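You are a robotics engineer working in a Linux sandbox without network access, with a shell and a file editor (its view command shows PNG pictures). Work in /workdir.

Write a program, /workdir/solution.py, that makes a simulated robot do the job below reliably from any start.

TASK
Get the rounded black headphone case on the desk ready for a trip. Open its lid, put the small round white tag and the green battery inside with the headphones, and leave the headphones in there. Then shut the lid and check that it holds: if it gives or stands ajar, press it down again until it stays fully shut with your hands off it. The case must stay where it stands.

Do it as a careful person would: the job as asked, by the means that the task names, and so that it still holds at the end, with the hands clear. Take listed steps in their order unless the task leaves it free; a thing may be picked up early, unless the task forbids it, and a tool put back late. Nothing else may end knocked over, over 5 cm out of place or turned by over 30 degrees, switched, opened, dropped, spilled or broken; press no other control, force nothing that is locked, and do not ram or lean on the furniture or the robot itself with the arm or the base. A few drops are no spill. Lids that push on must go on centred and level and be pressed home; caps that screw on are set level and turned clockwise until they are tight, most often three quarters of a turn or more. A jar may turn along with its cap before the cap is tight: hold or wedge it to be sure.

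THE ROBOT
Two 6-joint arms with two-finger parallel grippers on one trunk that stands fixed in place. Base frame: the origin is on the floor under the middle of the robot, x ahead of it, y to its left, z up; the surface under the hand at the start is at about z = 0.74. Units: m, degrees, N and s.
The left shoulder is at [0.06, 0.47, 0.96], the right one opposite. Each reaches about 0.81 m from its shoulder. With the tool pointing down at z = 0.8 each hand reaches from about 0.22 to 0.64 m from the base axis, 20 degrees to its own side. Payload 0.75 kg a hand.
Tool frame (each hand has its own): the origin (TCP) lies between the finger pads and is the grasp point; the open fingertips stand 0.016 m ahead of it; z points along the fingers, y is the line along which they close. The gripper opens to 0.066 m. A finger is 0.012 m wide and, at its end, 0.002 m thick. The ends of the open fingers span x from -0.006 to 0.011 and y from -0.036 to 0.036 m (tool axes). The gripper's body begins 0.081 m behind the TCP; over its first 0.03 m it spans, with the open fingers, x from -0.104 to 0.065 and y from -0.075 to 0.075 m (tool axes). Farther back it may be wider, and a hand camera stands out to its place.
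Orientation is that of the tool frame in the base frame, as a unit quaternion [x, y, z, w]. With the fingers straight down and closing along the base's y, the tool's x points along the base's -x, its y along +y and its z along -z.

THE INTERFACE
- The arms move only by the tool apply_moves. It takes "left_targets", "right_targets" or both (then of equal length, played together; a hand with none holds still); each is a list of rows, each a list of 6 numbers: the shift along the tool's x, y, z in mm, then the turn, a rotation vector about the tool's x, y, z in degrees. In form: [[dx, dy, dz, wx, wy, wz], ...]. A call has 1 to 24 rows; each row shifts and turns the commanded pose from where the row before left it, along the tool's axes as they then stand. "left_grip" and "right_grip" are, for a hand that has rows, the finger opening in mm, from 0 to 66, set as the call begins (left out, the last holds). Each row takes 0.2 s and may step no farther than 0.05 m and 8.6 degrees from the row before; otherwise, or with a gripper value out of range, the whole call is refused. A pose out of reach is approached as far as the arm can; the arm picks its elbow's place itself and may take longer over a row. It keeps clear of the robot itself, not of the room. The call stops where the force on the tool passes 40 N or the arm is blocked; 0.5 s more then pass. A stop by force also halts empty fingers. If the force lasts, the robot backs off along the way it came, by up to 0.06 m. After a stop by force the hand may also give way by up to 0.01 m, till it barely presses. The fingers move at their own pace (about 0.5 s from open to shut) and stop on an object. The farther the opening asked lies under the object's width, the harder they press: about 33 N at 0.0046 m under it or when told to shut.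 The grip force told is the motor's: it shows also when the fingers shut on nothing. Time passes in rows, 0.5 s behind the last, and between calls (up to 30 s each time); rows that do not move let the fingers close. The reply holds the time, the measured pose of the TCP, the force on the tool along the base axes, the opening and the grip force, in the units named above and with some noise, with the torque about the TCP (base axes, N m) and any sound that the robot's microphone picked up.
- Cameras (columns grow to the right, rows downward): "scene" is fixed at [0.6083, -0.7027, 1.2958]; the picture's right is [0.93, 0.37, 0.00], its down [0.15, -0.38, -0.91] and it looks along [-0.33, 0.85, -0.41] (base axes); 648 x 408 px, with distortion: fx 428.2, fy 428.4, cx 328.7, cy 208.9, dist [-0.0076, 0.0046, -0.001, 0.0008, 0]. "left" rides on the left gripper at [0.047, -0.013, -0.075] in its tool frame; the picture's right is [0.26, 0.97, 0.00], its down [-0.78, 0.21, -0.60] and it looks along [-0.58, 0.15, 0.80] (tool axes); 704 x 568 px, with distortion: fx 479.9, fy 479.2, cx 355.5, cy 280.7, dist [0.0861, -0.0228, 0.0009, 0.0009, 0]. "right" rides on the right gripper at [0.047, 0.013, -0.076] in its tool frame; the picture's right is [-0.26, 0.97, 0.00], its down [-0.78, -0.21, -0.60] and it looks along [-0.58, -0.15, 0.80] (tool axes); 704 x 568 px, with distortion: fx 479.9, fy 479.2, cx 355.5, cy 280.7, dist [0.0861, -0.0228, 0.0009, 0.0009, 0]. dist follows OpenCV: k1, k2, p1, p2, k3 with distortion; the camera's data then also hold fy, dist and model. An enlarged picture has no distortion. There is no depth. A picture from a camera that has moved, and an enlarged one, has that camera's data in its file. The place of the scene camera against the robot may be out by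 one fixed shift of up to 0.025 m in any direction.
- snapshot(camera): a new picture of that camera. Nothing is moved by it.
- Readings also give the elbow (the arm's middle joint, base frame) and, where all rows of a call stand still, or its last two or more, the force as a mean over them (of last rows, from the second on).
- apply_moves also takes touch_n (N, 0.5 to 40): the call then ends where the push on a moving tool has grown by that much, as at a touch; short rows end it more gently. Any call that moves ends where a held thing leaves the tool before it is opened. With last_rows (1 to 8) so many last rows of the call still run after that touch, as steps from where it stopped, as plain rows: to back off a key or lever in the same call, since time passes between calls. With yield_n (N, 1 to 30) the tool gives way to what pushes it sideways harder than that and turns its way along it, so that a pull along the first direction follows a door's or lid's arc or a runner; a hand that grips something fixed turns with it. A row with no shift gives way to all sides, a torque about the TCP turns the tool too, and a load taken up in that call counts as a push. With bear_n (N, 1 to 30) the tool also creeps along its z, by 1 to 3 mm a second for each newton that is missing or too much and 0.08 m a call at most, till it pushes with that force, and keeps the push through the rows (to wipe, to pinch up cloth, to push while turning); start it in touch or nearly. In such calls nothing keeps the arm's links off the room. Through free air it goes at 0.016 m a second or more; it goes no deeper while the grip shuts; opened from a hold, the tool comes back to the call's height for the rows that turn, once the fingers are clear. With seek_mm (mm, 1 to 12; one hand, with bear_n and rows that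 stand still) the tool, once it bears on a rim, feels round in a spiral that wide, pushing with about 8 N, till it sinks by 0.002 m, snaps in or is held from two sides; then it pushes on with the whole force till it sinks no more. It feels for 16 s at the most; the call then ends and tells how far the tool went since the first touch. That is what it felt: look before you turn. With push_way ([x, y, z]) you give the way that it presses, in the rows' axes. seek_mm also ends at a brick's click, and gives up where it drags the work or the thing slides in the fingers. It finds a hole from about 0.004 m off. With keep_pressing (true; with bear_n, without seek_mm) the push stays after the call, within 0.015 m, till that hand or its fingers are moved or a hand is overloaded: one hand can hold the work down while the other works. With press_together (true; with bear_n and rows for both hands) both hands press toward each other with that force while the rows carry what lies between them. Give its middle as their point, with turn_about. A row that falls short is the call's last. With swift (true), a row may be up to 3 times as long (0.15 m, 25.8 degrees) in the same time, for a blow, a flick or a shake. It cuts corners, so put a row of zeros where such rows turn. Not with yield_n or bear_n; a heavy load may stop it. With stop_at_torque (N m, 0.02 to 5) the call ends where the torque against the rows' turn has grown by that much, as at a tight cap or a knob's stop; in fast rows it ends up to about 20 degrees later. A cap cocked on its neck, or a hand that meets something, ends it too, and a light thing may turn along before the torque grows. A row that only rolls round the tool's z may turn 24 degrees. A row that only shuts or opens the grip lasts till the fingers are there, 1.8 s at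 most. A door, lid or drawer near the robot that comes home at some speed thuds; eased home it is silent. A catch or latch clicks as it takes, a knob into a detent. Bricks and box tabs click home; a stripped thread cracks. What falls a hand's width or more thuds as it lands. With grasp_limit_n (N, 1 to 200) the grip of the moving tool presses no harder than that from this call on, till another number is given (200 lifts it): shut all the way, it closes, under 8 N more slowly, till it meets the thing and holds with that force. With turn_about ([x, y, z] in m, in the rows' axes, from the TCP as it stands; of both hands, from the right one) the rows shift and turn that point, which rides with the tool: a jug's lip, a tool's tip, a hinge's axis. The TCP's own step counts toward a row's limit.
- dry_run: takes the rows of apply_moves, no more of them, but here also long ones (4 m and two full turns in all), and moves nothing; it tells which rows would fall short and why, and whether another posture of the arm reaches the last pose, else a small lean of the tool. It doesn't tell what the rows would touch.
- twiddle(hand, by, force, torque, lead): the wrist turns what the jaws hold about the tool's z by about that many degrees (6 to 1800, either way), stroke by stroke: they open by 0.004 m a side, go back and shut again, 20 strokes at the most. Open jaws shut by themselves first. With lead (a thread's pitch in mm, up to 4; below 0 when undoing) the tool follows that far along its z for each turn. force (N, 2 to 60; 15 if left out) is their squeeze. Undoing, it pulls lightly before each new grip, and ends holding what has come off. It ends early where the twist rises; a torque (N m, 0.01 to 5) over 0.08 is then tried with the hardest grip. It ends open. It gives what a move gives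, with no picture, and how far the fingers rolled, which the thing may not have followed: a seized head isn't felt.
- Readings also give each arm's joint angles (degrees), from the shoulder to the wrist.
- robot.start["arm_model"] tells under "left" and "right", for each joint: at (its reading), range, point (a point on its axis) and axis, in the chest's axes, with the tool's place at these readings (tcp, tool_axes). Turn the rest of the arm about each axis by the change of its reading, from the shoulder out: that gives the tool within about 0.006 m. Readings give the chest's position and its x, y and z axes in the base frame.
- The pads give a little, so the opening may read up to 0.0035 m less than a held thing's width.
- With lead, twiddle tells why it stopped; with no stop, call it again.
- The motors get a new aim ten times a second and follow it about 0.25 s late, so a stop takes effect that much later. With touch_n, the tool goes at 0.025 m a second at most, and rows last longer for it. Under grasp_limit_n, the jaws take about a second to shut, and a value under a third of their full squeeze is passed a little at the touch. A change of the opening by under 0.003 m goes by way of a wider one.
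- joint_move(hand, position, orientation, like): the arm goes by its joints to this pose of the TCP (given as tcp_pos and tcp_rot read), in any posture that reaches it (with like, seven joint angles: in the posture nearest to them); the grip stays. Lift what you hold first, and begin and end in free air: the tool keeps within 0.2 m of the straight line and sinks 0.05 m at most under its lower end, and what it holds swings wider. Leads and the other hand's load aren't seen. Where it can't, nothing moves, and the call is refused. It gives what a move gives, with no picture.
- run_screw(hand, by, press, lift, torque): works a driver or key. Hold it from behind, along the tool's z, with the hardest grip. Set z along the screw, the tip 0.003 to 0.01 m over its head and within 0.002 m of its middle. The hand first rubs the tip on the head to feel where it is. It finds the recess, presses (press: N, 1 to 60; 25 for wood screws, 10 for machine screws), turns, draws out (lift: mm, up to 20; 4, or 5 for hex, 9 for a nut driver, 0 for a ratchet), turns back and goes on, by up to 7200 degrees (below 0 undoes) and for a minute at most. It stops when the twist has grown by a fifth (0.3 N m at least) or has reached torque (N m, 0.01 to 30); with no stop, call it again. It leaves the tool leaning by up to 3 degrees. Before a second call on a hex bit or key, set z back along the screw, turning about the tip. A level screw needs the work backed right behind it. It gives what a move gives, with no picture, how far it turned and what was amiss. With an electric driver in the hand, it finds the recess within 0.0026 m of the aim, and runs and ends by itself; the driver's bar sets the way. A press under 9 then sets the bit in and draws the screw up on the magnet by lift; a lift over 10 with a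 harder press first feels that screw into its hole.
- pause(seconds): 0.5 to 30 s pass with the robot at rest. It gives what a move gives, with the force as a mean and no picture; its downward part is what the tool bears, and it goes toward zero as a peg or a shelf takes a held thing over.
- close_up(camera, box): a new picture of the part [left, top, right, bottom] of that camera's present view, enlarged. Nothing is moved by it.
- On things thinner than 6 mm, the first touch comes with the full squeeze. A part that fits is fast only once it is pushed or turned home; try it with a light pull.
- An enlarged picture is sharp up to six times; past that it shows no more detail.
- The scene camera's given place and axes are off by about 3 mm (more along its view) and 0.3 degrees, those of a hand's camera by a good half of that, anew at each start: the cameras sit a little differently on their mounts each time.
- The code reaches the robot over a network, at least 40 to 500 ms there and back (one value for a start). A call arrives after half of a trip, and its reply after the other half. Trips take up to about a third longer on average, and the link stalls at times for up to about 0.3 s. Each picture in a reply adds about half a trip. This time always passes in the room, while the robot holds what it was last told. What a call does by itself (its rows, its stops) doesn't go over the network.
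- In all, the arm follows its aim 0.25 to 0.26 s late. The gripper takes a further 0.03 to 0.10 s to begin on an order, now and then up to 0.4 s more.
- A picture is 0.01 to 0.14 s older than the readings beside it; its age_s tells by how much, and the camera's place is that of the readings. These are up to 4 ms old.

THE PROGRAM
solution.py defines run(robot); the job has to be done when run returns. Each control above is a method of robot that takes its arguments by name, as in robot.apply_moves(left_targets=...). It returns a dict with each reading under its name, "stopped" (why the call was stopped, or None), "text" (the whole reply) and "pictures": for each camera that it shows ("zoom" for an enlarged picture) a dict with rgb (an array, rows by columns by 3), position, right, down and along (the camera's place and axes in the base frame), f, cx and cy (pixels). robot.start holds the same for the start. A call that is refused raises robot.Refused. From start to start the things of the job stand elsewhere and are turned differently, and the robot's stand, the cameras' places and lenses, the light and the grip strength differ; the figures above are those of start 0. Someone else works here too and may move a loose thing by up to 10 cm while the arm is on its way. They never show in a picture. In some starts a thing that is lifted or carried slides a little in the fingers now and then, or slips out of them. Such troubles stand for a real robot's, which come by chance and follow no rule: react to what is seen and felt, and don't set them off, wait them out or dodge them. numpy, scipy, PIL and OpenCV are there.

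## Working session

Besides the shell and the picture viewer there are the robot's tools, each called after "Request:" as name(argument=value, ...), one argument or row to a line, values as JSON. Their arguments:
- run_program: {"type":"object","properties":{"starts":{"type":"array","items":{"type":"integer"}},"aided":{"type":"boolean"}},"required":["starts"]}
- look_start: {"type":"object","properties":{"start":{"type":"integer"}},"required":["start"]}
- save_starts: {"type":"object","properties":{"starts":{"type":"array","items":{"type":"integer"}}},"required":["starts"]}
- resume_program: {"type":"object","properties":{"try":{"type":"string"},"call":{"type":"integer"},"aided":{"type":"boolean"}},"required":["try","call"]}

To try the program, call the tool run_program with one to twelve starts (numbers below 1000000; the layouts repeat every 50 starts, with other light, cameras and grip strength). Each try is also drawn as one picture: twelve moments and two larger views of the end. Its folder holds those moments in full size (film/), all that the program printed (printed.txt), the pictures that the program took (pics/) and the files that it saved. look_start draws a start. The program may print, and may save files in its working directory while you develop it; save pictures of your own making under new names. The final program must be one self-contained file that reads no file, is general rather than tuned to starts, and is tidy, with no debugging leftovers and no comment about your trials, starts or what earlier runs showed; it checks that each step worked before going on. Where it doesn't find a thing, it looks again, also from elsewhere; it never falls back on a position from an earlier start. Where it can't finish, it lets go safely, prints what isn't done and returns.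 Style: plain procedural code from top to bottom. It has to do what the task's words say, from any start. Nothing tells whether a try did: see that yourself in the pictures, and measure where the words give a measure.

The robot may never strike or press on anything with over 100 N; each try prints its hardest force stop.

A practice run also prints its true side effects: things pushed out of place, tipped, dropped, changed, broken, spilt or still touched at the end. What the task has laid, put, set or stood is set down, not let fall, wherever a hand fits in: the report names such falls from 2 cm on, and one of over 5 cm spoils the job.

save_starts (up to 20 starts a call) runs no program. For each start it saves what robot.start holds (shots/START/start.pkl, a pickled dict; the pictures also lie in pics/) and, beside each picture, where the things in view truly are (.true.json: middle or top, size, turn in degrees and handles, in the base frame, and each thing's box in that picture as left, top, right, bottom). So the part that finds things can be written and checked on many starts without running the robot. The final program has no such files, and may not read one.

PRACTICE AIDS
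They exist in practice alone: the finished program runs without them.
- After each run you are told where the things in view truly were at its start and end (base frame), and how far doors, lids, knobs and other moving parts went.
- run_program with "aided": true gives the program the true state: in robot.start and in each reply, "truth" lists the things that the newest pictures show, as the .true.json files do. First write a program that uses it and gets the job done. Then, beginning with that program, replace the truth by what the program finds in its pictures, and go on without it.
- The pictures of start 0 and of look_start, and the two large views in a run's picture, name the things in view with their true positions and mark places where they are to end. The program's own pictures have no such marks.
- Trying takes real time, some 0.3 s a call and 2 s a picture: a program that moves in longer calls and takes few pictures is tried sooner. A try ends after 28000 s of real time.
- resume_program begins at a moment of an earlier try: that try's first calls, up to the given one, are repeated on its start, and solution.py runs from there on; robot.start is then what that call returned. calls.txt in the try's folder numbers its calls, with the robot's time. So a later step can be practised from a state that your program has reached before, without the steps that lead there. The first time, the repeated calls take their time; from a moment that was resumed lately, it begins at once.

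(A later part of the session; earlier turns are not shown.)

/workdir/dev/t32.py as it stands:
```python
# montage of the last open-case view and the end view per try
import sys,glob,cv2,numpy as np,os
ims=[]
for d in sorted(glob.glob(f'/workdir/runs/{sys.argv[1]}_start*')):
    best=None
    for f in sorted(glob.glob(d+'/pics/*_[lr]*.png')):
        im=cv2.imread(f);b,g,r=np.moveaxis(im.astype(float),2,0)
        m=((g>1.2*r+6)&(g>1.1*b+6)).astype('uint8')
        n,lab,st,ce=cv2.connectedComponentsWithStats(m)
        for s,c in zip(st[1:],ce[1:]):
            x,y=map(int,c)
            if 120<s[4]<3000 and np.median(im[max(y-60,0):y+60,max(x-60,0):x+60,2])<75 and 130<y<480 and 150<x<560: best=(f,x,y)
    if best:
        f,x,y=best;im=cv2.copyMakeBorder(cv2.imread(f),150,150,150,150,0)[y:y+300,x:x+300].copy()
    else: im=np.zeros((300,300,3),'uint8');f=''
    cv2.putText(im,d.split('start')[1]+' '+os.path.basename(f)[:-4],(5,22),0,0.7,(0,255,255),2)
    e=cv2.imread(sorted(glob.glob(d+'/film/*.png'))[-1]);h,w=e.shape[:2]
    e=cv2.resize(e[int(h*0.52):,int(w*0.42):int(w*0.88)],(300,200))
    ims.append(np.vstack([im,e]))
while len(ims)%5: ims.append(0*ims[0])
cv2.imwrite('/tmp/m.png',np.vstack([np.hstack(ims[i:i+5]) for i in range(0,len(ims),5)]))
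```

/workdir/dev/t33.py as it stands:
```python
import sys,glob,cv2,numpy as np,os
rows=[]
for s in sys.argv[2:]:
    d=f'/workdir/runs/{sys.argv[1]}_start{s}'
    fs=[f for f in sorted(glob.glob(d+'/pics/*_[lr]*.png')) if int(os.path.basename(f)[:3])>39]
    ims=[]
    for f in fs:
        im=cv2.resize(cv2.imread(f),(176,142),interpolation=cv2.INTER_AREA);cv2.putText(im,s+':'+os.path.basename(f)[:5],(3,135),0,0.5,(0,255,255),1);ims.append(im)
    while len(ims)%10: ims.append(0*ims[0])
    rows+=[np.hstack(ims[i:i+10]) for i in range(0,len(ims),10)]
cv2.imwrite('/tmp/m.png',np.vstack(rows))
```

View /tmp/m.png

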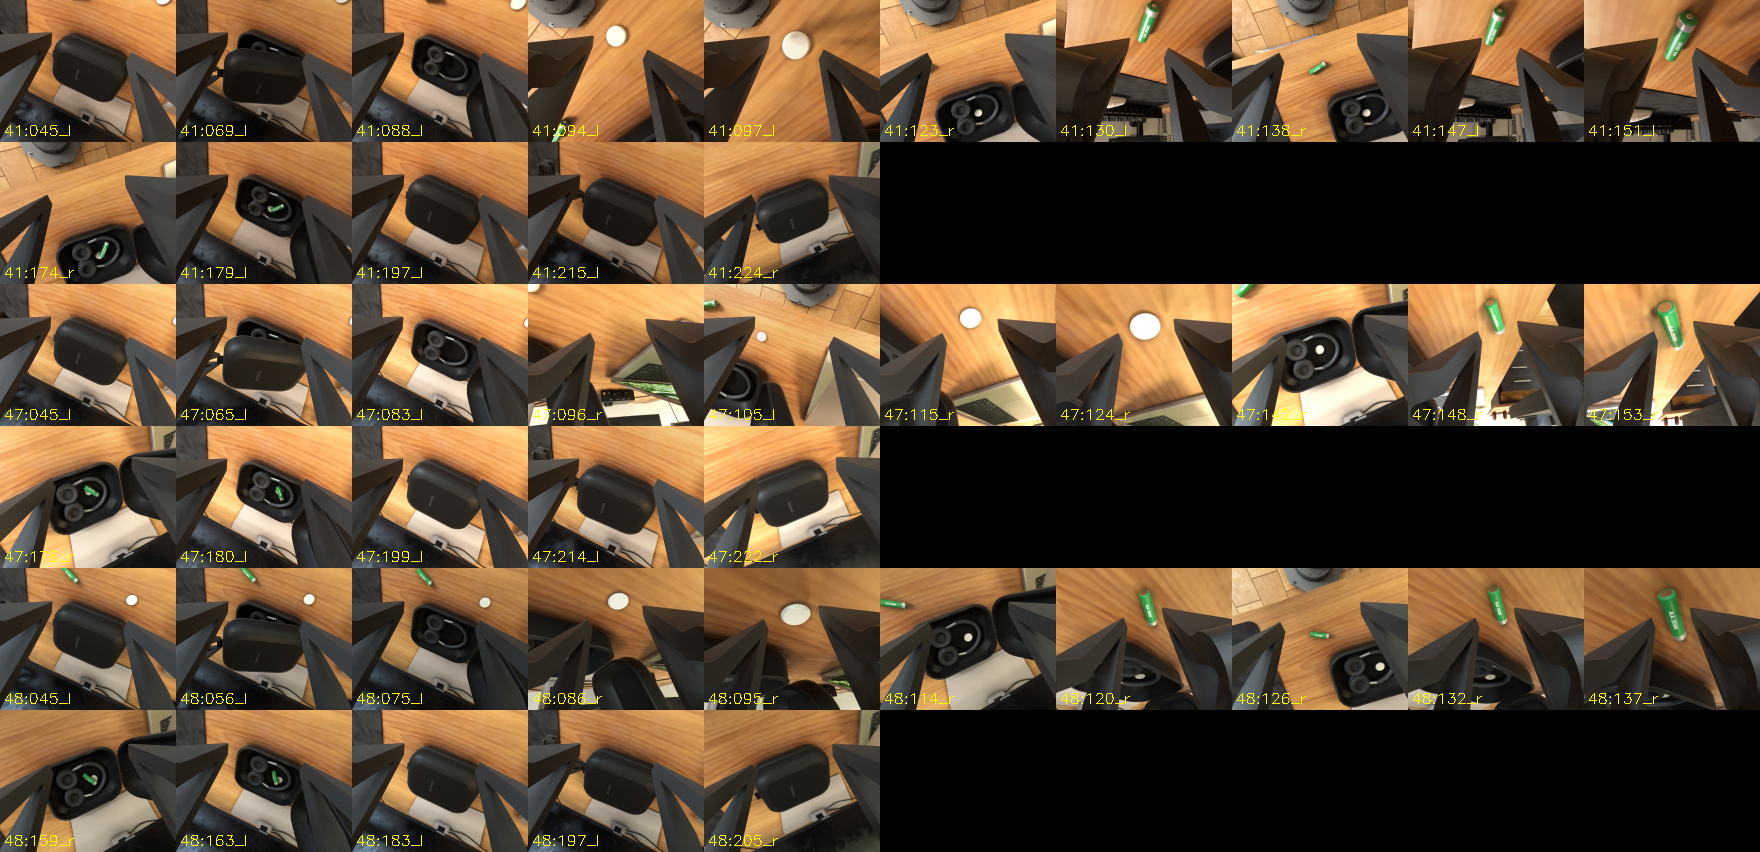

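Request:
run_program(
  starts=[1003,2009,3014,4017,5022,6026,7034,8039,9043,10049],
)

```text
start 1003: the program ran to its end; ended at 437 s after 217 calls; force stops 0; side effects: none; picture: runs/039_start1003/film.png
truly, at the start (base frame, m): headphone case lid middle [0.511, 0.019, 0.816], turned to -0.0 degrees (shut 0.0, open 115.0); plastic token middle [0.447, 0.228, 0.742], turned -140.0 degrees; rechargeable battery middle [0.289, -0.082, 0.747], turned -47.0 degrees; headphone case middle [0.51, 0.02, 0.763], turned 0.0 degrees
truly, at the end (base frame, m): headphone case lid middle [0.514, 0.018, 0.816], turned to -0.0 degrees (shut 0.0, open 115.0); drum volume knob middle [0.331, -0.486, 0.804], turned to 180.0 degrees (shut 0.0, open 270.0); drum power switch middle [0.321, -0.519, 0.797], slid to 0.0 (shut 0.0, open 0.016); laptop lid middle [0.44, 0.455, 0.805], turned to 24.4 degrees (shut 0.0, open 130.0); left mouse button middle [0.429, -0.402, 0.768], slid to -0.0 (shut 0.0, open 0.001); drum accent knob middle [0.425, -0.486, 0.804], turned to 90.0 degrees (shut 0.0, open 270.0); computer mouse middle [0.402, -0.416, 0.76], turned -89.0 degrees; laptop trackpad middle [0.362, 0.45, 0.751], slid to -0.0 (shut 0.0, open 0.001); mouse wheel middle [0.434, -0.416, 0.763], turned to -0.0 degrees (shut 0.0, open 360.0); right mouse button middle [0.43, -0.432, 0.767], slid to -0.0 (shut 0.0, open 0.001); drum voice button middle [0.311, -0.563, 0.791], slid to -0.0 (shut 0.0, open 0.002); drum reverb knob middle [0.463, -0.488, 0.804], turned to 90.0 degrees (shut 0.0, open 270.0); drum mute button middle [0.339, -0.565, 0.791], slid to -0.0 (shut 0.0, open 0.002); laptop enter key middle [0.475, 0.337, 0.751], slid to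 -0.0 (shut 0.0, open 0.001); laptop space bar middle [0.43, 0.454, 0.751], slid to -0.0 (shut 0.0, open 0.001); laptop middle [0.428, 0.454, 0.746], turned 8.0 degrees
truly, parts that move: headphone case lid turns from 0 (shut) to 115 (open) degrees: -0 at the start, -0 to 115 on the way, -0 at the end; laptop lid turns from 0 (shut) to 130 (open) degrees: 24.4 at the start, 24.4 to 24.4 on the way, 24.4 at the end; laptop trackpad slides from 0 (shut) to 1 (open) mm: -0 at the start, -0 to -0 on the way, -0 at the end; laptop enter key slides from 0 (shut) to 1 (open) mm: -0 at the start, -0 to -0 on the way, -0 at the end; laptop space bar slides from 0 (shut) to 1 (open) mm: -0 at the start, -0 to -0 on the way, -0 at the end; curved monitor turns from -3 (shut) to 14 (open) degrees: 0 at the start, 0 to 0 on the way, 0 at the end; laptop power key slides from 0 (shut) to 1 (open) mm: -0 at the start, -0 to -0 on the way, -0 at the end; interface line knob turns from 0 (shut) to 270 (open) degrees: 100 at the start, 100 to 100 on the way, 100 at the end
The tag and the battery are packed and the lid is shut.

start 2009: the program ran to its end; ended at 408 s after 178 calls; force stops 0; side effects: none; picture: runs/039_start2009/film.png
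truly, at the start (base frame, m): headphone case lid middle [0.511, -0.081, 0.816], turned to -0.0 degrees (shut 0.0, open 115.0); plastic token middle [0.337, -0.04, 0.742], turned -83.0 degrees; rechargeable battery middle [0.301, -0.136, 0.747], turned 175.0 degrees; headphone case middle [0.51, -0.08, 0.763], turned 0.0 degrees; curved monitor middle [0.715, -0.021, 1.043], turned to 0.0 degrees (shut -3.0, open 14.0); laptop enter key middle [0.475, 0.237, 0.751], slid to -0.0 (shut 0.0, open 0.001)
truly, at the end (base frame, m): headphone case lid middle [0.51, -0.079, 0.816], turned to -0.0 degrees (shut 0.0, open 115.0); laptop lid middle [0.44, 0.355, 0.805], turned to 24.4 degrees (shut 0.0, open 130.0); laptop trackpad middle [0.362, 0.35, 0.751], slid to -0.0 (shut 0.0, open 0.001); laptop middle [0.428, 0.354, 0.746], turned 8.0 degrees; laptop enter key middle [0.475, 0.237, 0.751], slid to -0.0 (shut 0.0, open 0.001); drum volume knob middle [0.331, -0.586, 0.804], turned to 180.0 degrees (shut 0.0, open 270.0); computer mouse middle [0.402, -0.516, 0.76], turned -89.0 degrees; drum swing knob middle [0.387, -0.583, 0.804], turned to 90.0 degrees (shut 0.0, open 270.0); kick tune knob middle [0.379, -0.622, 0.8], turned to 135.0 degrees (shut 0.0, open 270.0); snare tune knob middle [0.407, -0.624, 0.8], turned to 135.0 degrees (shut 0.0, open 270.0); kick decay knob middle [0.377, -0.648, 0.798], turned to 150.0 degrees (shut 0.0, open 270.0)
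truly, parts that move: headphone case lid turns from 0 (shut) to 115 (open) degrees: -0 at the start, -0 to 115 on the way, -0 at the end; curved monitor turns from -3 (shut) to 14 (open) degrees: 0 at the start, 0 to 0 on the way, 0 at the end; laptop enter key slides from 0 (shut) to 1 (open) mm: -0 at the start, -0 to -0 on the way, -0 at the end; laptop lid turns from 0 (shut) to 130 (open) degrees: 24.4 at the start, 24.4 to 24.4 on the way, 24.4 at the end; laptop trackpad slides from 0 (shut) to 1 (open) mm: -0 at the start, -0 to -0 on the way, -0 at the end; left mouse button slides from 0 (shut) to 1 (open) mm: -0 at the start, -0 to -0 on the way, -0 at the end; mouse wheel turns from 0 (shut) to 360 (open) degrees: -0 at the start, -0 to -0 on the way, -0 at the end; right mouse button slides from 0 (shut) to 1 (open) mm: -0 at the start, -0 to -0 on the way, -0 at the end
The tag and the battery are packed and the lid is shut.

start 3014: the program ran to its end; ended at 383 s after 196 calls; force stops 0; side effects: none; picture: runs/039_start3014/film.png
truly, at the start (base frame, m): headphone case lid middle [0.511, 0.019, 0.816], turned to -0.0 degrees (shut 0.0, open 115.0); plastic token middle [0.447, 0.173, 0.742], turned 108.0 degrees; rechargeable battery middle [0.31, 0.071, 0.747], turned -93.0 degrees; laptop enter key middle [0.475, 0.337, 0.751], slid to -0.0 (shut 0.0, open 0.001); laptop lid middle [0.44, 0.455, 0.805], turned to 24.4 degrees (shut 0.0, open 130.0); curved monitor middle [0.715, 0.079, 1.043], turned to 0.0 degrees (shut -3.0, open 14.0); headphone case middle [0.51, 0.02, 0.763], turned 0.0 degrees; laptop trackpad middle [0.362, 0.45, 0.751], slid to -0.0 (shut 0.0, open 0.001)
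truly, at the end (base frame, m): headphone case lid middle [0.513, 0.017, 0.816], turned to -0.0 degrees (shut 0.0, open 115.0); drum volume knob middle [0.331, -0.486, 0.804], turned to 180.0 degrees (shut 0.0, open 270.0); drum power switch middle [0.321, -0.519, 0.797], slid to 0.0 (shut 0.0, open 0.016); laptop lid middle [0.44, 0.455, 0.805], turned to 24.4 degrees (shut 0.0, open 130.0); left mouse button middle [0.429, -0.402, 0.768], slid to -0.0 (shut 0.0, open 0.001); drum accent knob middle [0.425, -0.486, 0.804], turned to 90.0 degrees (shut 0.0, open 270.0); computer mouse middle [0.402, -0.416, 0.76], turned -89.0 degrees; laptop trackpad middle [0.362, 0.45, 0.751], slid to -0.0 (shut 0.0, open 0.001); mouse wheel middle [0.434, -0.416, 0.763], turned to -0.0 degrees (shut 0.0, open 360.0); right mouse button middle [0.43, -0.432, 0.767], slid to -0.0 (shut 0.0, open 0.001); drum reverb knob middle [0.463, -0.488, 0.804], turned to 90.0 degrees (shut 0.0, open 270.0); kick decay knob middle [0.377, -0.548, 0.798], turned to 150.0 degrees (shut 0.0, open 270.0); drum voice button middle [0.311, -0.563, 0.791], slid to -0.0 (shut 0.0, open 0.002); drum mute button middle [0.339, -0.565, 0.791], slid to -0.0 (shut 0.0, open 0.002); laptop space bar middle [0.43, 0.454, 0.751], slid to -0.0 (shut 0.0, open 0.001); laptop middle [0.428, 0.454, 0.746], turned 8.0 degrees
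truly, parts that move: headphone case lid turns from 0 (shut) to 115 (open) degrees: -0 at the start, -0 to 115 on the way, -0 at the end; laptop enter key slides from 0 (shut) to 1 (open) mm: -0 at the start, -0 to -0 on the way, -0 at the end; laptop lid turns from 0 (shut) to 130 (open) degrees: 24.4 at the start, 24.4 to 24.4 on the way, 24.4 at the end; curved monitor turns from -3 (shut) to 14 (open) degrees: 0 at the start, 0 to 0 on the way, 0 at the end; laptop trackpad slides from 0 (shut) to 1 (open) mm: -0 at the start, -0 to -0 on the way, -0 at the end; laptop space bar slides from 0 (shut) to 1 (open) mm: -0 at the start, -0 to -0 on the way, -0 at the end; left mouse button slides from 0 (shut) to 1 (open) mm: -0 at the start, -0 to -0 on the way, -0 at the end; laptop power key slides from 0 (shut) to 1 (open) mm: -0 at the start, -0 to -0 on the way, -0 at the end
The tag and the battery are packed and the lid is shut.

start 4017: the program ran to its end; ended at 506 s after 221 calls; force stops 0; side effects: none; picture: runs/039_start4017/film.png
truly, at the start (base frame, m): headphone case lid middle [0.561, -0.081, 0.816], turned to -0.0 degrees (shut 0.0, open 115.0); plastic token middle [0.44, 0.124, 0.742], turned -88.0 degrees; rechargeable battery middle [0.358, -0.097, 0.747], turned 172.0 degrees; headphone case middle [0.56, -0.08, 0.763], turned 0.0 degrees
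truly, at the end (base frame, m): headphone case lid middle [0.561, -0.078, 0.816], turned to -0.0 degrees (shut 0.0, open 115.0); laptop lid middle [0.49, 0.355, 0.805], turned to 24.4 degrees (shut 0.0, open 130.0); laptop trackpad middle [0.412, 0.35, 0.751], slid to -0.0 (shut 0.0, open 0.001); laptop space bar middle [0.48, 0.354, 0.751], slid to -0.0 (shut 0.0, open 0.001); laptop middle [0.478, 0.354, 0.746], turned 8.0 degrees; drum volume knob middle [0.381, -0.586, 0.804], turned to 180.0 degrees (shut 0.0, open 270.0); left mouse button middle [0.479, -0.502, 0.768], slid to -0.0 (shut 0.0, open 0.001); laptop enter key middle [0.525, 0.237, 0.751], slid to -0.0 (shut 0.0, open 0.001); computer mouse middle [0.452, -0.516, 0.76], turned -89.0 degrees; drum power switch middle [0.371, -0.619, 0.797], slid to 0.0 (shut 0.0, open 0.016); mouse wheel middle [0.484, -0.516, 0.763], turned to -0.0 degrees (shut 0.0, open 360.0); right mouse button middle [0.479, -0.532, 0.767], slid to -0.0 (shut 0.0, open 0.001); drum accent knob middle [0.475, -0.586, 0.804], turned to 90.0 degrees (shut 0.0, open 270.0)
truly, parts that move: headphone case lid turns from 0 (shut) to 115 (open) degrees: -0 at the start, -0 to 115 on the way, -0 at the end; laptop lid turns from 0 (shut) to 130 (open) degrees: 24.4 at the start, 24.4 to 24.4 on the way, 24.4 at the end; laptop trackpad slides from 0 (shut) to 1 (open) mm: -0 at the start, -0 to -0 on the way, -0 at the end; laptop space bar slides from 0 (shut) to 1 (open) mm: -0 at the start, -0 to -0 on the way, -0 at the end; laptop enter key slides from 0 (shut) to 1 (open) mm: -0 at the start, -0 to -0 on the way, -0 at the end; curved monitor turns from -3 (shut) to 14 (open) degrees: 0 at the start, 0 to 0 on the way, 0 at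 the end; left mouse button slides from 0 (shut) to 1 (open) mm: -0 at the start, -0 to -0 on the way, -0 at the end; interface line knob turns from 0 (shut) to 270 (open) degrees: 100 at the start, 100 to 100 on the way, 100 at the end
The tag and the battery are packed and the lid is shut.

start 5022: the program ran to its end; ended at 371 s after 188 calls; force stops 0; side effects: none; picture: runs/039_start5022/film.png
truly, at the start (base frame, m): headphone case lid middle [0.511, -0.031, 0.816], turned to -0.0 degrees (shut 0.0, open 115.0); plastic token middle [0.329, -0.047, 0.742], turned 87.0 degrees; rechargeable battery middle [0.346, -0.201, 0.747], turned 41.0 degrees; headphone case middle [0.51, -0.03, 0.763], turned 0.0 degrees; curved monitor middle [0.715, 0.029, 1.043], turned to 0.0 degrees (shut -3.0, open 14.0)
truly, at the end (base frame, m): headphone case lid middle [0.512, -0.029, 0.816], turned to -0.0 degrees (shut 0.0, open 115.0); laptop lid middle [0.44, 0.405, 0.805], turned to 24.4 degrees (shut 0.0, open 130.0); laptop trackpad middle [0.362, 0.4, 0.751], slid to -0.0 (shut 0.0, open 0.001); drum volume knob middle [0.331, -0.536, 0.804], turned to 180.0 degrees (shut 0.0, open 270.0); laptop space bar middle [0.43, 0.404, 0.751], slid to -0.0 (shut 0.0, open 0.001); left mouse button middle [0.429, -0.452, 0.768], slid to -0.0 (shut 0.0, open 0.001); laptop middle [0.428, 0.404, 0.746], turned 8.0 degrees; computer mouse middle [0.402, -0.466, 0.76], turned -89.0 degrees; drum power switch middle [0.321, -0.569, 0.797], slid to 0.0 (shut 0.0, open 0.016); laptop enter key middle [0.475, 0.287, 0.751], slid to -0.0 (shut 0.0, open 0.001); mouse wheel middle [0.434, -0.466, 0.763], turned to -0.0 degrees (shut 0.0, open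 360.0); right mouse button middle [0.43, -0.482, 0.767], slid to -0.0 (shut 0.0, open 0.001); kick tune knob middle [0.379, -0.572, 0.8], turned to 135.0 degrees (shut 0.0, open 270.0); kick decay knob middle [0.377, -0.598, 0.798], turned to 150.0 degrees (shut 0.0, open 270.0); drum voice button middle [0.311, -0.613, 0.791], slid to -0.0 (shut 0.0, open 0.002); drum mute button middle [0.339, -0.615, 0.791], slid to -0.0 (shut 0.0, open 0.002)
truly, parts that move: headphone case lid turns from 0 (shut) to 115 (open) degrees: -0 at the start, -0 to 115 on the way, -0 at the end; curved monitor turns from -3 (shut) to 14 (open) degrees: 0 at the start, 0 to 0 on the way, 0 at the end; laptop lid turns from 0 (shut) to 130 (open) degrees: 24.4 at the start, 24.4 to 24.4 on the way, 24.4 at the end; laptop trackpad slides from 0 (shut) to 1 (open) mm: -0 at the start, -0 to -0 on the way, -0 at the end; laptop space bar slides from 0 (shut) to 1 (open) mm: -0 at the start, -0 to -0 on the way, -0 at the end; laptop enter key slides from 0 (shut) to 1 (open) mm: -0 at the start, -0 to -0 on the way, -0 at the end; left mouse button slides from 0 (shut) to 1 (open) mm: -0 at the start, -0 to -0 on the way, -0 at the end; monitor input button slides from 0 (shut) to 2 (open) mm: -0 at the start, -0 to -0 on the way, -0 at the end
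The tag and the battery are packed and the lid is shut.

start 6026: the program ran to its end; ended at 440 s after 203 calls; force stops 0; side effects: none; picture: runs/039_start6026/film.png
truly, at the start (base frame, m): headphone case lid middle [0.511, -0.03, 0.816], turned to -0.0 degrees (shut 0.0, open 115.0); plastic token middle [0.328, 0.183, 0.742], turned -163.0 degrees; rechargeable battery middle [0.368, -0.221, 0.747], turned 105.0 degrees; headphone case middle [0.51, -0.03, 0.763], turned 0.0 degrees
truly, at the end (base frame, m): headphone case lid middle [0.512, -0.03, 0.816], turned to -0.0 degrees (shut 0.0, open 115.0); laptop lid middle [0.44, 0.405, 0.805], turned to 24.4 degrees (shut 0.0, open 130.0); laptop trackpad middle [0.362, 0.4, 0.751], slid to -0.0 (shut 0.0, open 0.001); drum volume knob middle [0.332, -0.536, 0.804], turned to 180.0 degrees (shut 0.0, open 270.0); left mouse button middle [0.429, -0.452, 0.768], slid to -0.0 (shut 0.0, open 0.001); computer mouse middle [0.402, -0.466, 0.76], turned -89.0 degrees; laptop middle [0.428, 0.404, 0.746], turned 8.0 degrees; drum power switch middle [0.321, -0.569, 0.797], slid to 0.0 (shut 0.0, open 0.016); mouse wheel middle [0.434, -0.465, 0.763], turned to -0.0 degrees (shut 0.0, open 360.0); right mouse button middle [0.43, -0.482, 0.767], slid to -0.0 (shut 0.0, open 0.001); laptop enter key middle [0.475, 0.287, 0.751], slid to -0.0 (shut 0.0, open 0.001); kick tune knob middle [0.379, -0.572, 0.8], turned to 135.0 degrees (shut 0.0, open 270.0); kick decay knob middle [0.378, -0.598, 0.798], turned to 150.0 degrees (shut 0.0, open 270.0); drum voice button middle [0.311, -0.613, 0.791], slid to -0.0 (shut 0.0, open 0.002); drum mute button middle [0.339, -0.614,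 0.791], slid to -0.0 (shut 0.0, open 0.002); kick pan knob middle [0.376, -0.623, 0.796], turned to 135.0 degrees (shut 0.0, open 270.0)
truly, parts that move: headphone case lid turns from 0 (shut) to 115 (open) degrees: -0 at the start, -0 to 115 on the way, -0 at the end; laptop lid turns from 0 (shut) to 130 (open) degrees: 24.4 at the start, 24.4 to 24.4 on the way, 24.4 at the end; laptop trackpad slides from 0 (shut) to 1 (open) mm: -0 at the start, -0 to -0 on the way, -0 at the end; laptop enter key slides from 0 (shut) to 1 (open) mm: -0 at the start, -0 to -0 on the way, -0 at the end; curved monitor turns from -3 (shut) to 14 (open) degrees: 0 at the start, 0 to 0 on the way, 0 at the end; left mouse button slides from 0 (shut) to 1 (open) mm: -0 at the start, -0 to -0 on the way, -0 at the end; monitor input button slides from 0 (shut) to 2 (open) mm: -0 at the start, -0 to -0 on the way, -0 at the end; laptop power key slides from 0 (shut) to 1 (open) mm: -0 at the start, -0 to -0 on the way, -0 at the end
The tag and the battery are packed and the lid is shut.

start 7034: the program ran to its end; ended at 350 s after 181 calls; force stops 0; side effects: none; picture: runs/039_start7034/film.png
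truly, at the start (base frame, m): headphone case lid middle [0.561, -0.031, 0.816], turned to -0.0 degrees (shut 0.0, open 115.0); plastic token middle [0.415, 0.079, 0.742], turned -142.0 degrees; rechargeable battery middle [0.363, -0.132, 0.747], turned -69.0 degrees
truly, at the end (base frame, m): headphone case lid middle [0.562, -0.031, 0.816], turned to -0.0 degrees (shut 0.0, open 115.0); laptop lid middle [0.49, 0.405, 0.805], turned to 24.4 degrees (shut 0.0, open 130.0); laptop trackpad middle [0.412, 0.4, 0.751], slid to -0.0 (shut 0.0, open 0.001); drum power switch middle [0.371, -0.569, 0.797], slid to 0.0 (shut 0.0, open 0.016); laptop middle [0.478, 0.404, 0.746], turned 8.0 degrees; left mouse button middle [0.479, -0.452, 0.768], slid to -0.0 (shut 0.0, open 0.001); computer mouse middle [0.452, -0.466, 0.76], turned -89.0 degrees; mouse wheel middle [0.484, -0.466, 0.763], turned to -0.0 degrees (shut 0.0, open 360.0); right mouse button middle [0.48, -0.482, 0.767], slid to -0.0 (shut 0.0, open 0.001); laptop enter key middle [0.525, 0.287, 0.751], slid to -0.0 (shut 0.0, open 0.001); drum voice button middle [0.361, -0.613, 0.791], slid to -0.0 (shut 0.0, open 0.002); drum reverb knob middle [0.513, -0.538, 0.804], turned to 90.0 degrees (shut 0.0, open 270.0); drum mute button middle [0.389, -0.615, 0.791], slid to -0.0 (shut 0.0, open 0.002); snare decay knob middle [0.456, -0.6, 0.798], turned to 150.0 degrees (shut 0.0, open 270.0); drum load button middle [0.359, -0.641, 0.788], slid to -0.0 (shut 0.0, open 0.002); drum fill button middle [0.387, -0.642, 0.788], slid to -0.0 (shut 0.0, open 0.002)
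truly, parts that move: headphone case lid turns from 0 (shut) to 115 (open) degrees: -0 at the start, -0 to 115 on the way, -0 at the end; laptop lid turns from 0 (shut) to 130 (open) degrees: 24.4 at the start, 24.4 to 24.4 on the way, 24.4 at the end; laptop trackpad slides from 0 (shut) to 1 (open) mm: -0 at the start, -0 to -0 on the way, -0 at the end; laptop enter key slides from 0 (shut) to 1 (open) mm: -0 at the start, -0 to -0 on the way, -0 at the end; curved monitor turns from -3 (shut) to 14 (open) degrees: 0 at the start, 0 to 0 on the way, 0 at the end; laptop power key slides from 0 (shut) to 1 (open) mm: -0 at the start, -0 to -0 on the way, -0 at the end; laptop space bar slides from 0 (shut) to 1 (open) mm: -0 at the start, -0 to -0 on the way, -0 at the end; interface line knob turns from 0 (shut) to 270 (open) degrees: 100 at the start, 100 to 100 on the way, 100 at the end
The tag and the battery are packed and the lid is shut.

start 8039: the program ran to its end; ended at 321 s after 175 calls; force stops 0; side effects: none; picture: runs/039_start8039/film.png
truly, at the start (base frame, m): headphone case lid middle [0.511, 0.02, 0.816], turned to -0.0 degrees (shut 0.0, open 115.0); plastic token middle [0.362, 0.169, 0.742], turned 149.0 degrees; rechargeable battery middle [0.315, 0.077, 0.747], turned 20.0 degrees; headphone case middle [0.51, 0.02, 0.763], turned 0.0 degrees
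truly, at the end (base frame, m): headphone case lid middle [0.509, 0.019, 0.816], turned to -0.0 degrees (shut 0.0, open 115.0); drum volume knob middle [0.332, -0.486, 0.804], turned to 180.0 degrees (shut 0.0, open 270.0); drum power switch middle [0.321, -0.519, 0.797], slid to 0.0 (shut 0.0, open 0.016); laptop lid middle [0.44, 0.455, 0.805], turned to 24.4 degrees (shut 0.0, open 130.0); left mouse button middle [0.429, -0.402, 0.768], slid to -0.0 (shut 0.0, open 0.001); drum accent knob middle [0.425, -0.486, 0.804], turned to 90.0 degrees (shut 0.0, open 270.0); laptop trackpad middle [0.362, 0.45, 0.751], slid to -0.0 (shut 0.0, open 0.001); computer mouse middle [0.402, -0.416, 0.76], turned -89.0 degrees; mouse wheel middle [0.434, -0.415, 0.763], turned to -0.0 degrees (shut 0.0, open 360.0); right mouse button middle [0.43, -0.432, 0.767], slid to -0.0 (shut 0.0, open 0.001); drum voice button middle [0.311, -0.563, 0.791], slid to -0.0 (shut 0.0, open 0.002); kick decay knob middle [0.378, -0.548, 0.798], turned to 150.0 degrees (shut 0.0, open 270.0); drum reverb knob middle [0.463, -0.488, 0.804], turned to 90.0 degrees (shut 0.0, open 270.0); drum mute button middle [0.339, -0.564, 0.791], slid to -0.0 (shut 0.0, open 0.002); laptop enter key middle [0.475, 0.337, 0.751], slid to -0.0 (shut 0.0, open 0.001); laptop middle [0.428, 0.454, 0.746], turned 8.0 degrees
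truly, parts that move: headphone case lid turns from 0 (shut) to 115 (open) degrees: -0 at the start, -0 to 115 on the way, -0 at the end; laptop lid turns from 0 (shut) to 130 (open) degrees: 24.4 at the start, 24.4 to 24.4 on the way, 24.4 at the end; laptop trackpad slides from 0 (shut) to 1 (open) mm: -0 at the start, -0 to -0 on the way, -0 at the end; laptop enter key slides from 0 (shut) to 1 (open) mm: -0 at the start, -0 to -0 on the way, -0 at the end; curved monitor turns from -3 (shut) to 14 (open) degrees: 0 at the start, 0 to 0 on the way, 0 at the end; left mouse button slides from 0 (shut) to 1 (open) mm: -0 at the start, -0 to -0 on the way, -0 at the end; laptop power key slides from 0 (shut) to 1 (open) mm: -0 at the start, -0 to -0 on the way, -0 at the end; laptop space bar slides from 0 (shut) to 1 (open) mm: -0 at the start, -0 to -0 on the way, -0 at the end
The tag and the battery are packed and the lid is shut.

start 9043: the program ran to its end; ended at 430 s after 215 calls; force stops 0; side effects: none; picture: runs/039_start9043/film.png
truly, at the start (base frame, m): headphone case lid middle [0.561, -0.03, 0.816], turned to -0.0 degrees (shut 0.0, open 115.0); plastic token middle [0.437, 0.099, 0.742], turned 62.0 degrees; rechargeable battery middle [0.364, -0.175, 0.747], turned -27.0 degrees
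truly, at the end (base frame, m): headphone case lid middle [0.561, -0.028, 0.816], turned to -0.0 degrees (shut 0.0, open 115.0); laptop trackpad middle [0.412, 0.4, 0.751], slid to -0.0 (shut 0.0, open 0.001); laptop lid middle [0.49, 0.405, 0.805], turned to 24.4 degrees (shut 0.0, open 130.0); drum power switch middle [0.371, -0.569, 0.797], slid to 0.0 (shut 0.0, open 0.016); laptop space bar middle [0.48, 0.404, 0.751], slid to -0.0 (shut 0.0, open 0.001); laptop middle [0.478, 0.404, 0.746], turned 8.0 degrees; computer mouse middle [0.452, -0.466, 0.76], turned -89.0 degrees; left mouse button middle [0.479, -0.452, 0.768], slid to -0.0 (shut 0.0, open 0.001); mouse wheel middle [0.484, -0.465, 0.763], turned to -0.0 degrees (shut 0.0, open 360.0); right mouse button middle [0.48, -0.482, 0.767], slid to -0.0 (shut 0.0, open 0.001); laptop enter key middle [0.525, 0.287, 0.751], slid to -0.0 (shut 0.0, open 0.001); drum voice button middle [0.361, -0.613, 0.791], slid to -0.0 (shut 0.0, open 0.002); drum mute button middle [0.389, -0.614, 0.791], slid to -0.0 (shut 0.0, open 0.002); drum reverb knob middle [0.513, -0.538, 0.804], turned to 90.0 degrees (shut 0.0, open 270.0); drum load button middle [0.36, -0.64, 0.788], slid to -0.0 (shut 0.0, open 0.002)
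truly, parts that move: headphone case lid turns from 0 (shut) to 115 (open) degrees: -0 at the start, -0 to 115 on the way, -0 at the end; laptop trackpad slides from 0 (shut) to 1 (open) mm: -0 at the start, -0 to -0 on the way, -0 at the end; laptop lid turns from 0 (shut) to 130 (open) degrees: 24.4 at the start, 24.4 to 24.4 on the way, 24.4 at the end; laptop space bar slides from 0 (shut) to 1 (open) mm: -0 at the start, -0 to -0 on the way, -0 at the end; laptop enter key slides from 0 (shut) to 1 (open) mm: -0 at the start, -0 to -0 on the way, -0 at the end; curved monitor turns from -3 (shut) to 14 (open) degrees: 0 at the start, 0 to 0 on the way, 0 at the end; left mouse button slides from 0 (shut) to 1 (open) mm: -0 at the start, -0 to -0 on the way, -0 at the end; mouse wheel turns from 0 (shut) to 360 (open) degrees: -0 at the start, -0 to -0 on the way, -0 at the end
The tag and the battery are packed and the lid is shut.

start 10049: the program ran to its end; ended at 491 s after 280 calls; force stops 0; side effects: none; picture: runs/039_start10049/film.png
truly, at the start (base frame, m): headphone case lid middle [0.511, 0.019, 0.816], turned to -0.0 degrees (shut 0.0, open 115.0); plastic token middle [0.425, 0.23, 0.742], turned 173.0 degrees; rechargeable battery middle [0.397, 0.0, 0.747], turned -164.0 degrees; headphone case middle [0.51, 0.02, 0.763], turned 0.0 degrees
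truly, at the end (base frame, m): headphone case lid middle [0.514, 0.022, 0.816], turned to -0.0 degrees (shut 0.0, open 115.0); drum volume knob middle [0.331, -0.486, 0.804], turned to 180.0 degrees (shut 0.0, open 270.0); drum swing knob middle [0.387, -0.483, 0.804], turned to 90.0 degrees (shut 0.0, open 270.0); drum power switch middle [0.321, -0.519, 0.797], slid to 0.0 (shut 0.0, open 0.016); laptop lid middle [0.44, 0.455, 0.805], turned to 24.4 degrees (shut 0.0, open 130.0); left mouse button middle [0.429, -0.402, 0.768], slid to -0.0 (shut 0.0, open 0.001); drum accent knob middle [0.425, -0.486, 0.804], turned to 90.0 degrees (shut 0.0, open 270.0); computer mouse middle [0.402, -0.416, 0.76], turned -89.0 degrees; kick tune knob middle [0.379, -0.522, 0.8], turned to 135.0 degrees (shut 0.0, open 270.0); laptop trackpad middle [0.362, 0.45, 0.751], slid to -0.0 (shut 0.0, open 0.001); mouse wheel middle [0.434, -0.416, 0.763], turned to -0.0 degrees (shut 0.0, open 360.0); right mouse button middle [0.43, -0.432, 0.767], slid to -0.0 (shut 0.0, open 0.001); kick decay knob middle [0.377, -0.548, 0.798], turned to 150.0 degrees (shut 0.0, open 270.0); drum reverb knob middle [0.463, -0.488, 0.804], turned to 90.0 degrees (shut 0.0, open 270.0); drum voice button middle [0.311, -0.563, 0.791], slid to -0.0 (shut 0.0, open 0.002); drum mute button middle [0.339, -0.565, 0.791], slid to -0.0 (shut 0.0, open 0.002)
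truly, parts that move: headphone case lid turns from 0 (shut) to 115 (open) degrees: -0 at the start, -0 to 115 on the way, -0 at the end; laptop lid turns from 0 (shut) to 130 (open) degrees: 24.4 at the start, 24.4 to 24.4 on the way, 24.4 at the end; laptop trackpad slides from 0 (shut) to 1 (open) mm: -0 at the start, -0 to -0 on the way, -0 at the end; laptop enter key slides from 0 (shut) to 1 (open) mm: -0 at the start, -0 to -0 on the way, -0 at the end; laptop space bar slides from 0 (shut) to 1 (open) mm: -0 at the start, -0 to -0 on the way, -0 at the end; curved monitor turns from -3 (shut) to 14 (open) degrees: 0 at the start, 0 to 0 on the way, 0 at the end; left mouse button slides from 0 (shut) to 1 (open) mm: -0 at the start, -0 to -0 on the way, -0 at the end; laptop power key slides from 0 (shut) to 1 (open) mm: -0 at the start, -0 to -0 on the way, -0 at the end
The tag and the battery are packed and the lid is shut.
```

```bash
cd /workdir; python3 dev/t32.py 039; cp /tmp/m.png /tmp/m1.png; for d in runs/039_*; do echo $d $(ls $d/pics/*.png | wc -l); done; python3 dev/t33.py 039 10049 4017 1003 9043
```

```text
runs/039_start1003 29
runs/039_start10049 39
runs/039_start2009 26
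runs/039_start3014 29
runs/039_start4017 31
runs/039_start5022 28
runs/039_start6026 29
runs/039_start7034 26
runs/039_start8039 26
runs/039_start9043 29
```

View /tmp/m1.png

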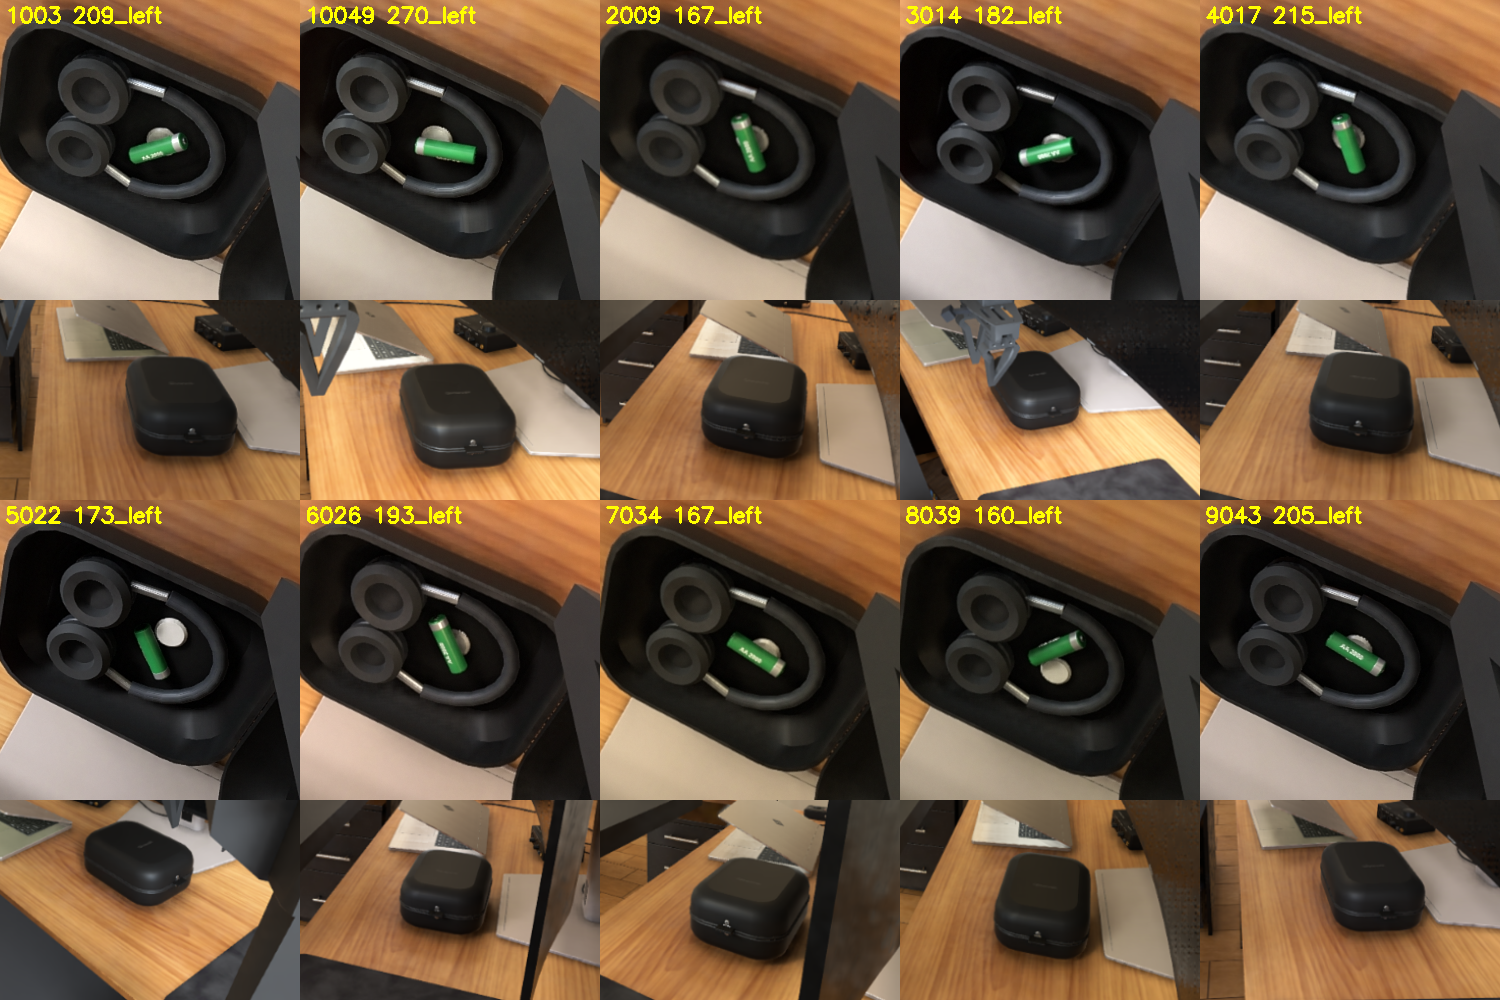

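View /tmp/m.png

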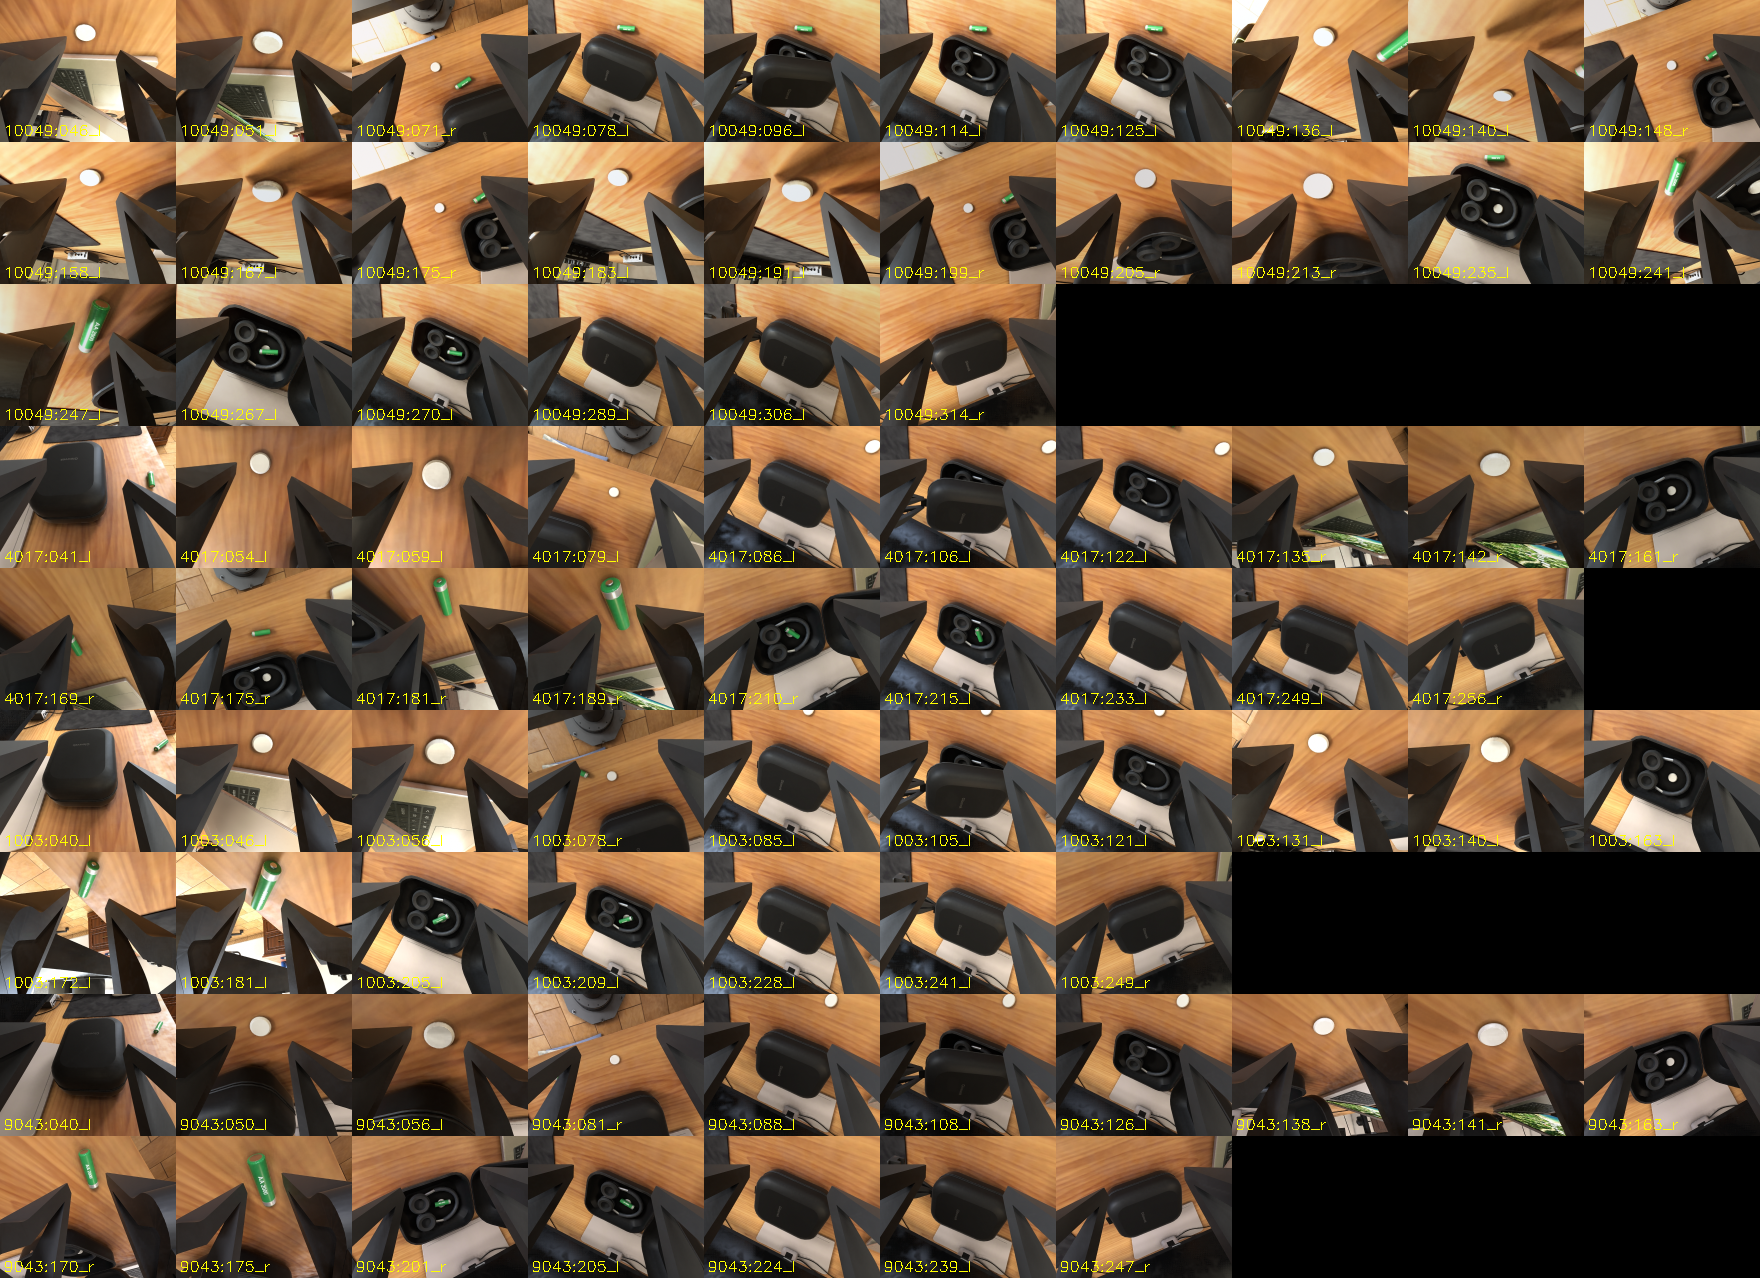

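```bash
cd /workdir; python3 dev/t33.py 039 3014 5022 6026; md5sum solution.py runs/038_start40/solution.py runs/039_start1003/solution.py; grep -nE "open\(|truth|pickle|import |print\(" solution.py; grep -nE "#" solution.py | grep -v -- "-----"; cp -r src src_v039
```

```text
a894934f4d5bd29c6317fcf306526357  solution.py
a894934f4d5bd29c6317fcf306526357  runs/038_start40/solution.py
a894934f4d5bd29c6317fcf306526357  runs/039_start1003/solution.py
6:from itertools import product
8:import cv2
9:import numpy as np
10:from scipy.ndimage import map_coordinates
11:from scipy.optimize import least_squares
12:from scipy.spatial.transform import Rotation
793:def swing_lid_open(robot):
812:            swing_lid_open(robot)
1262:        print("Stopped:", reason)
1267:    print("Not done: " + ", ".join(undone) if undone else "The tag and the battery are packed and the lid is shut.")
14:# The robot. Joint angles are those of the six joints that move.
26:CAMERA_SPREAD = np.array([0.0012, 0.0012, 0.0012, 0.25, 0.25, 0.25])  # of a calibrated camera's pose
28:# The desk and the case.
41:POCKET = np.array([0, 0.025, FLOOR])  # the free floor inside the headband
43:# The things to pack: length, width and height as they lie.
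45:CLEAR_OF_ALL = 36  # a finger opening (mm) in which neither of them can stay wedged
46:LOW_PASS = 0.012  # the least room around a thing that is carried; it goes low, in case it slips
47:ABOVE = np.array([0, 0, 0.06])  # from where a thing is set down to where it is clear of the rim
48:OVER = np.array([0, 0, 0.035])  # and to where it is clear of the headphones
49:EASY = 6.5  # the highest cost of a carry that still counts as easy
51:# What is known so far; run() fills these.
859:    lifting = at_tab(0, -0.006)  # toward the hinge as well, as a straight pull can spring a sound catch
879:            gives = attempt < 2 and lid_gives(robot)  # more tugs would walk the case off its place
895:                 for gap in (5, 35)]  # highlights and lettering break up the green
926:        smear = height / 2 * np.linalg.norm(ray[:2]) / abs(ray[2])  # a slanting view stretches the outline
1115:    short = grasp @ pose((0.002, 0, 0))  # the fingertips skid on a little as they meet the desk
1226:            lower_lid(robot)  # the open lid bars the way to it
```

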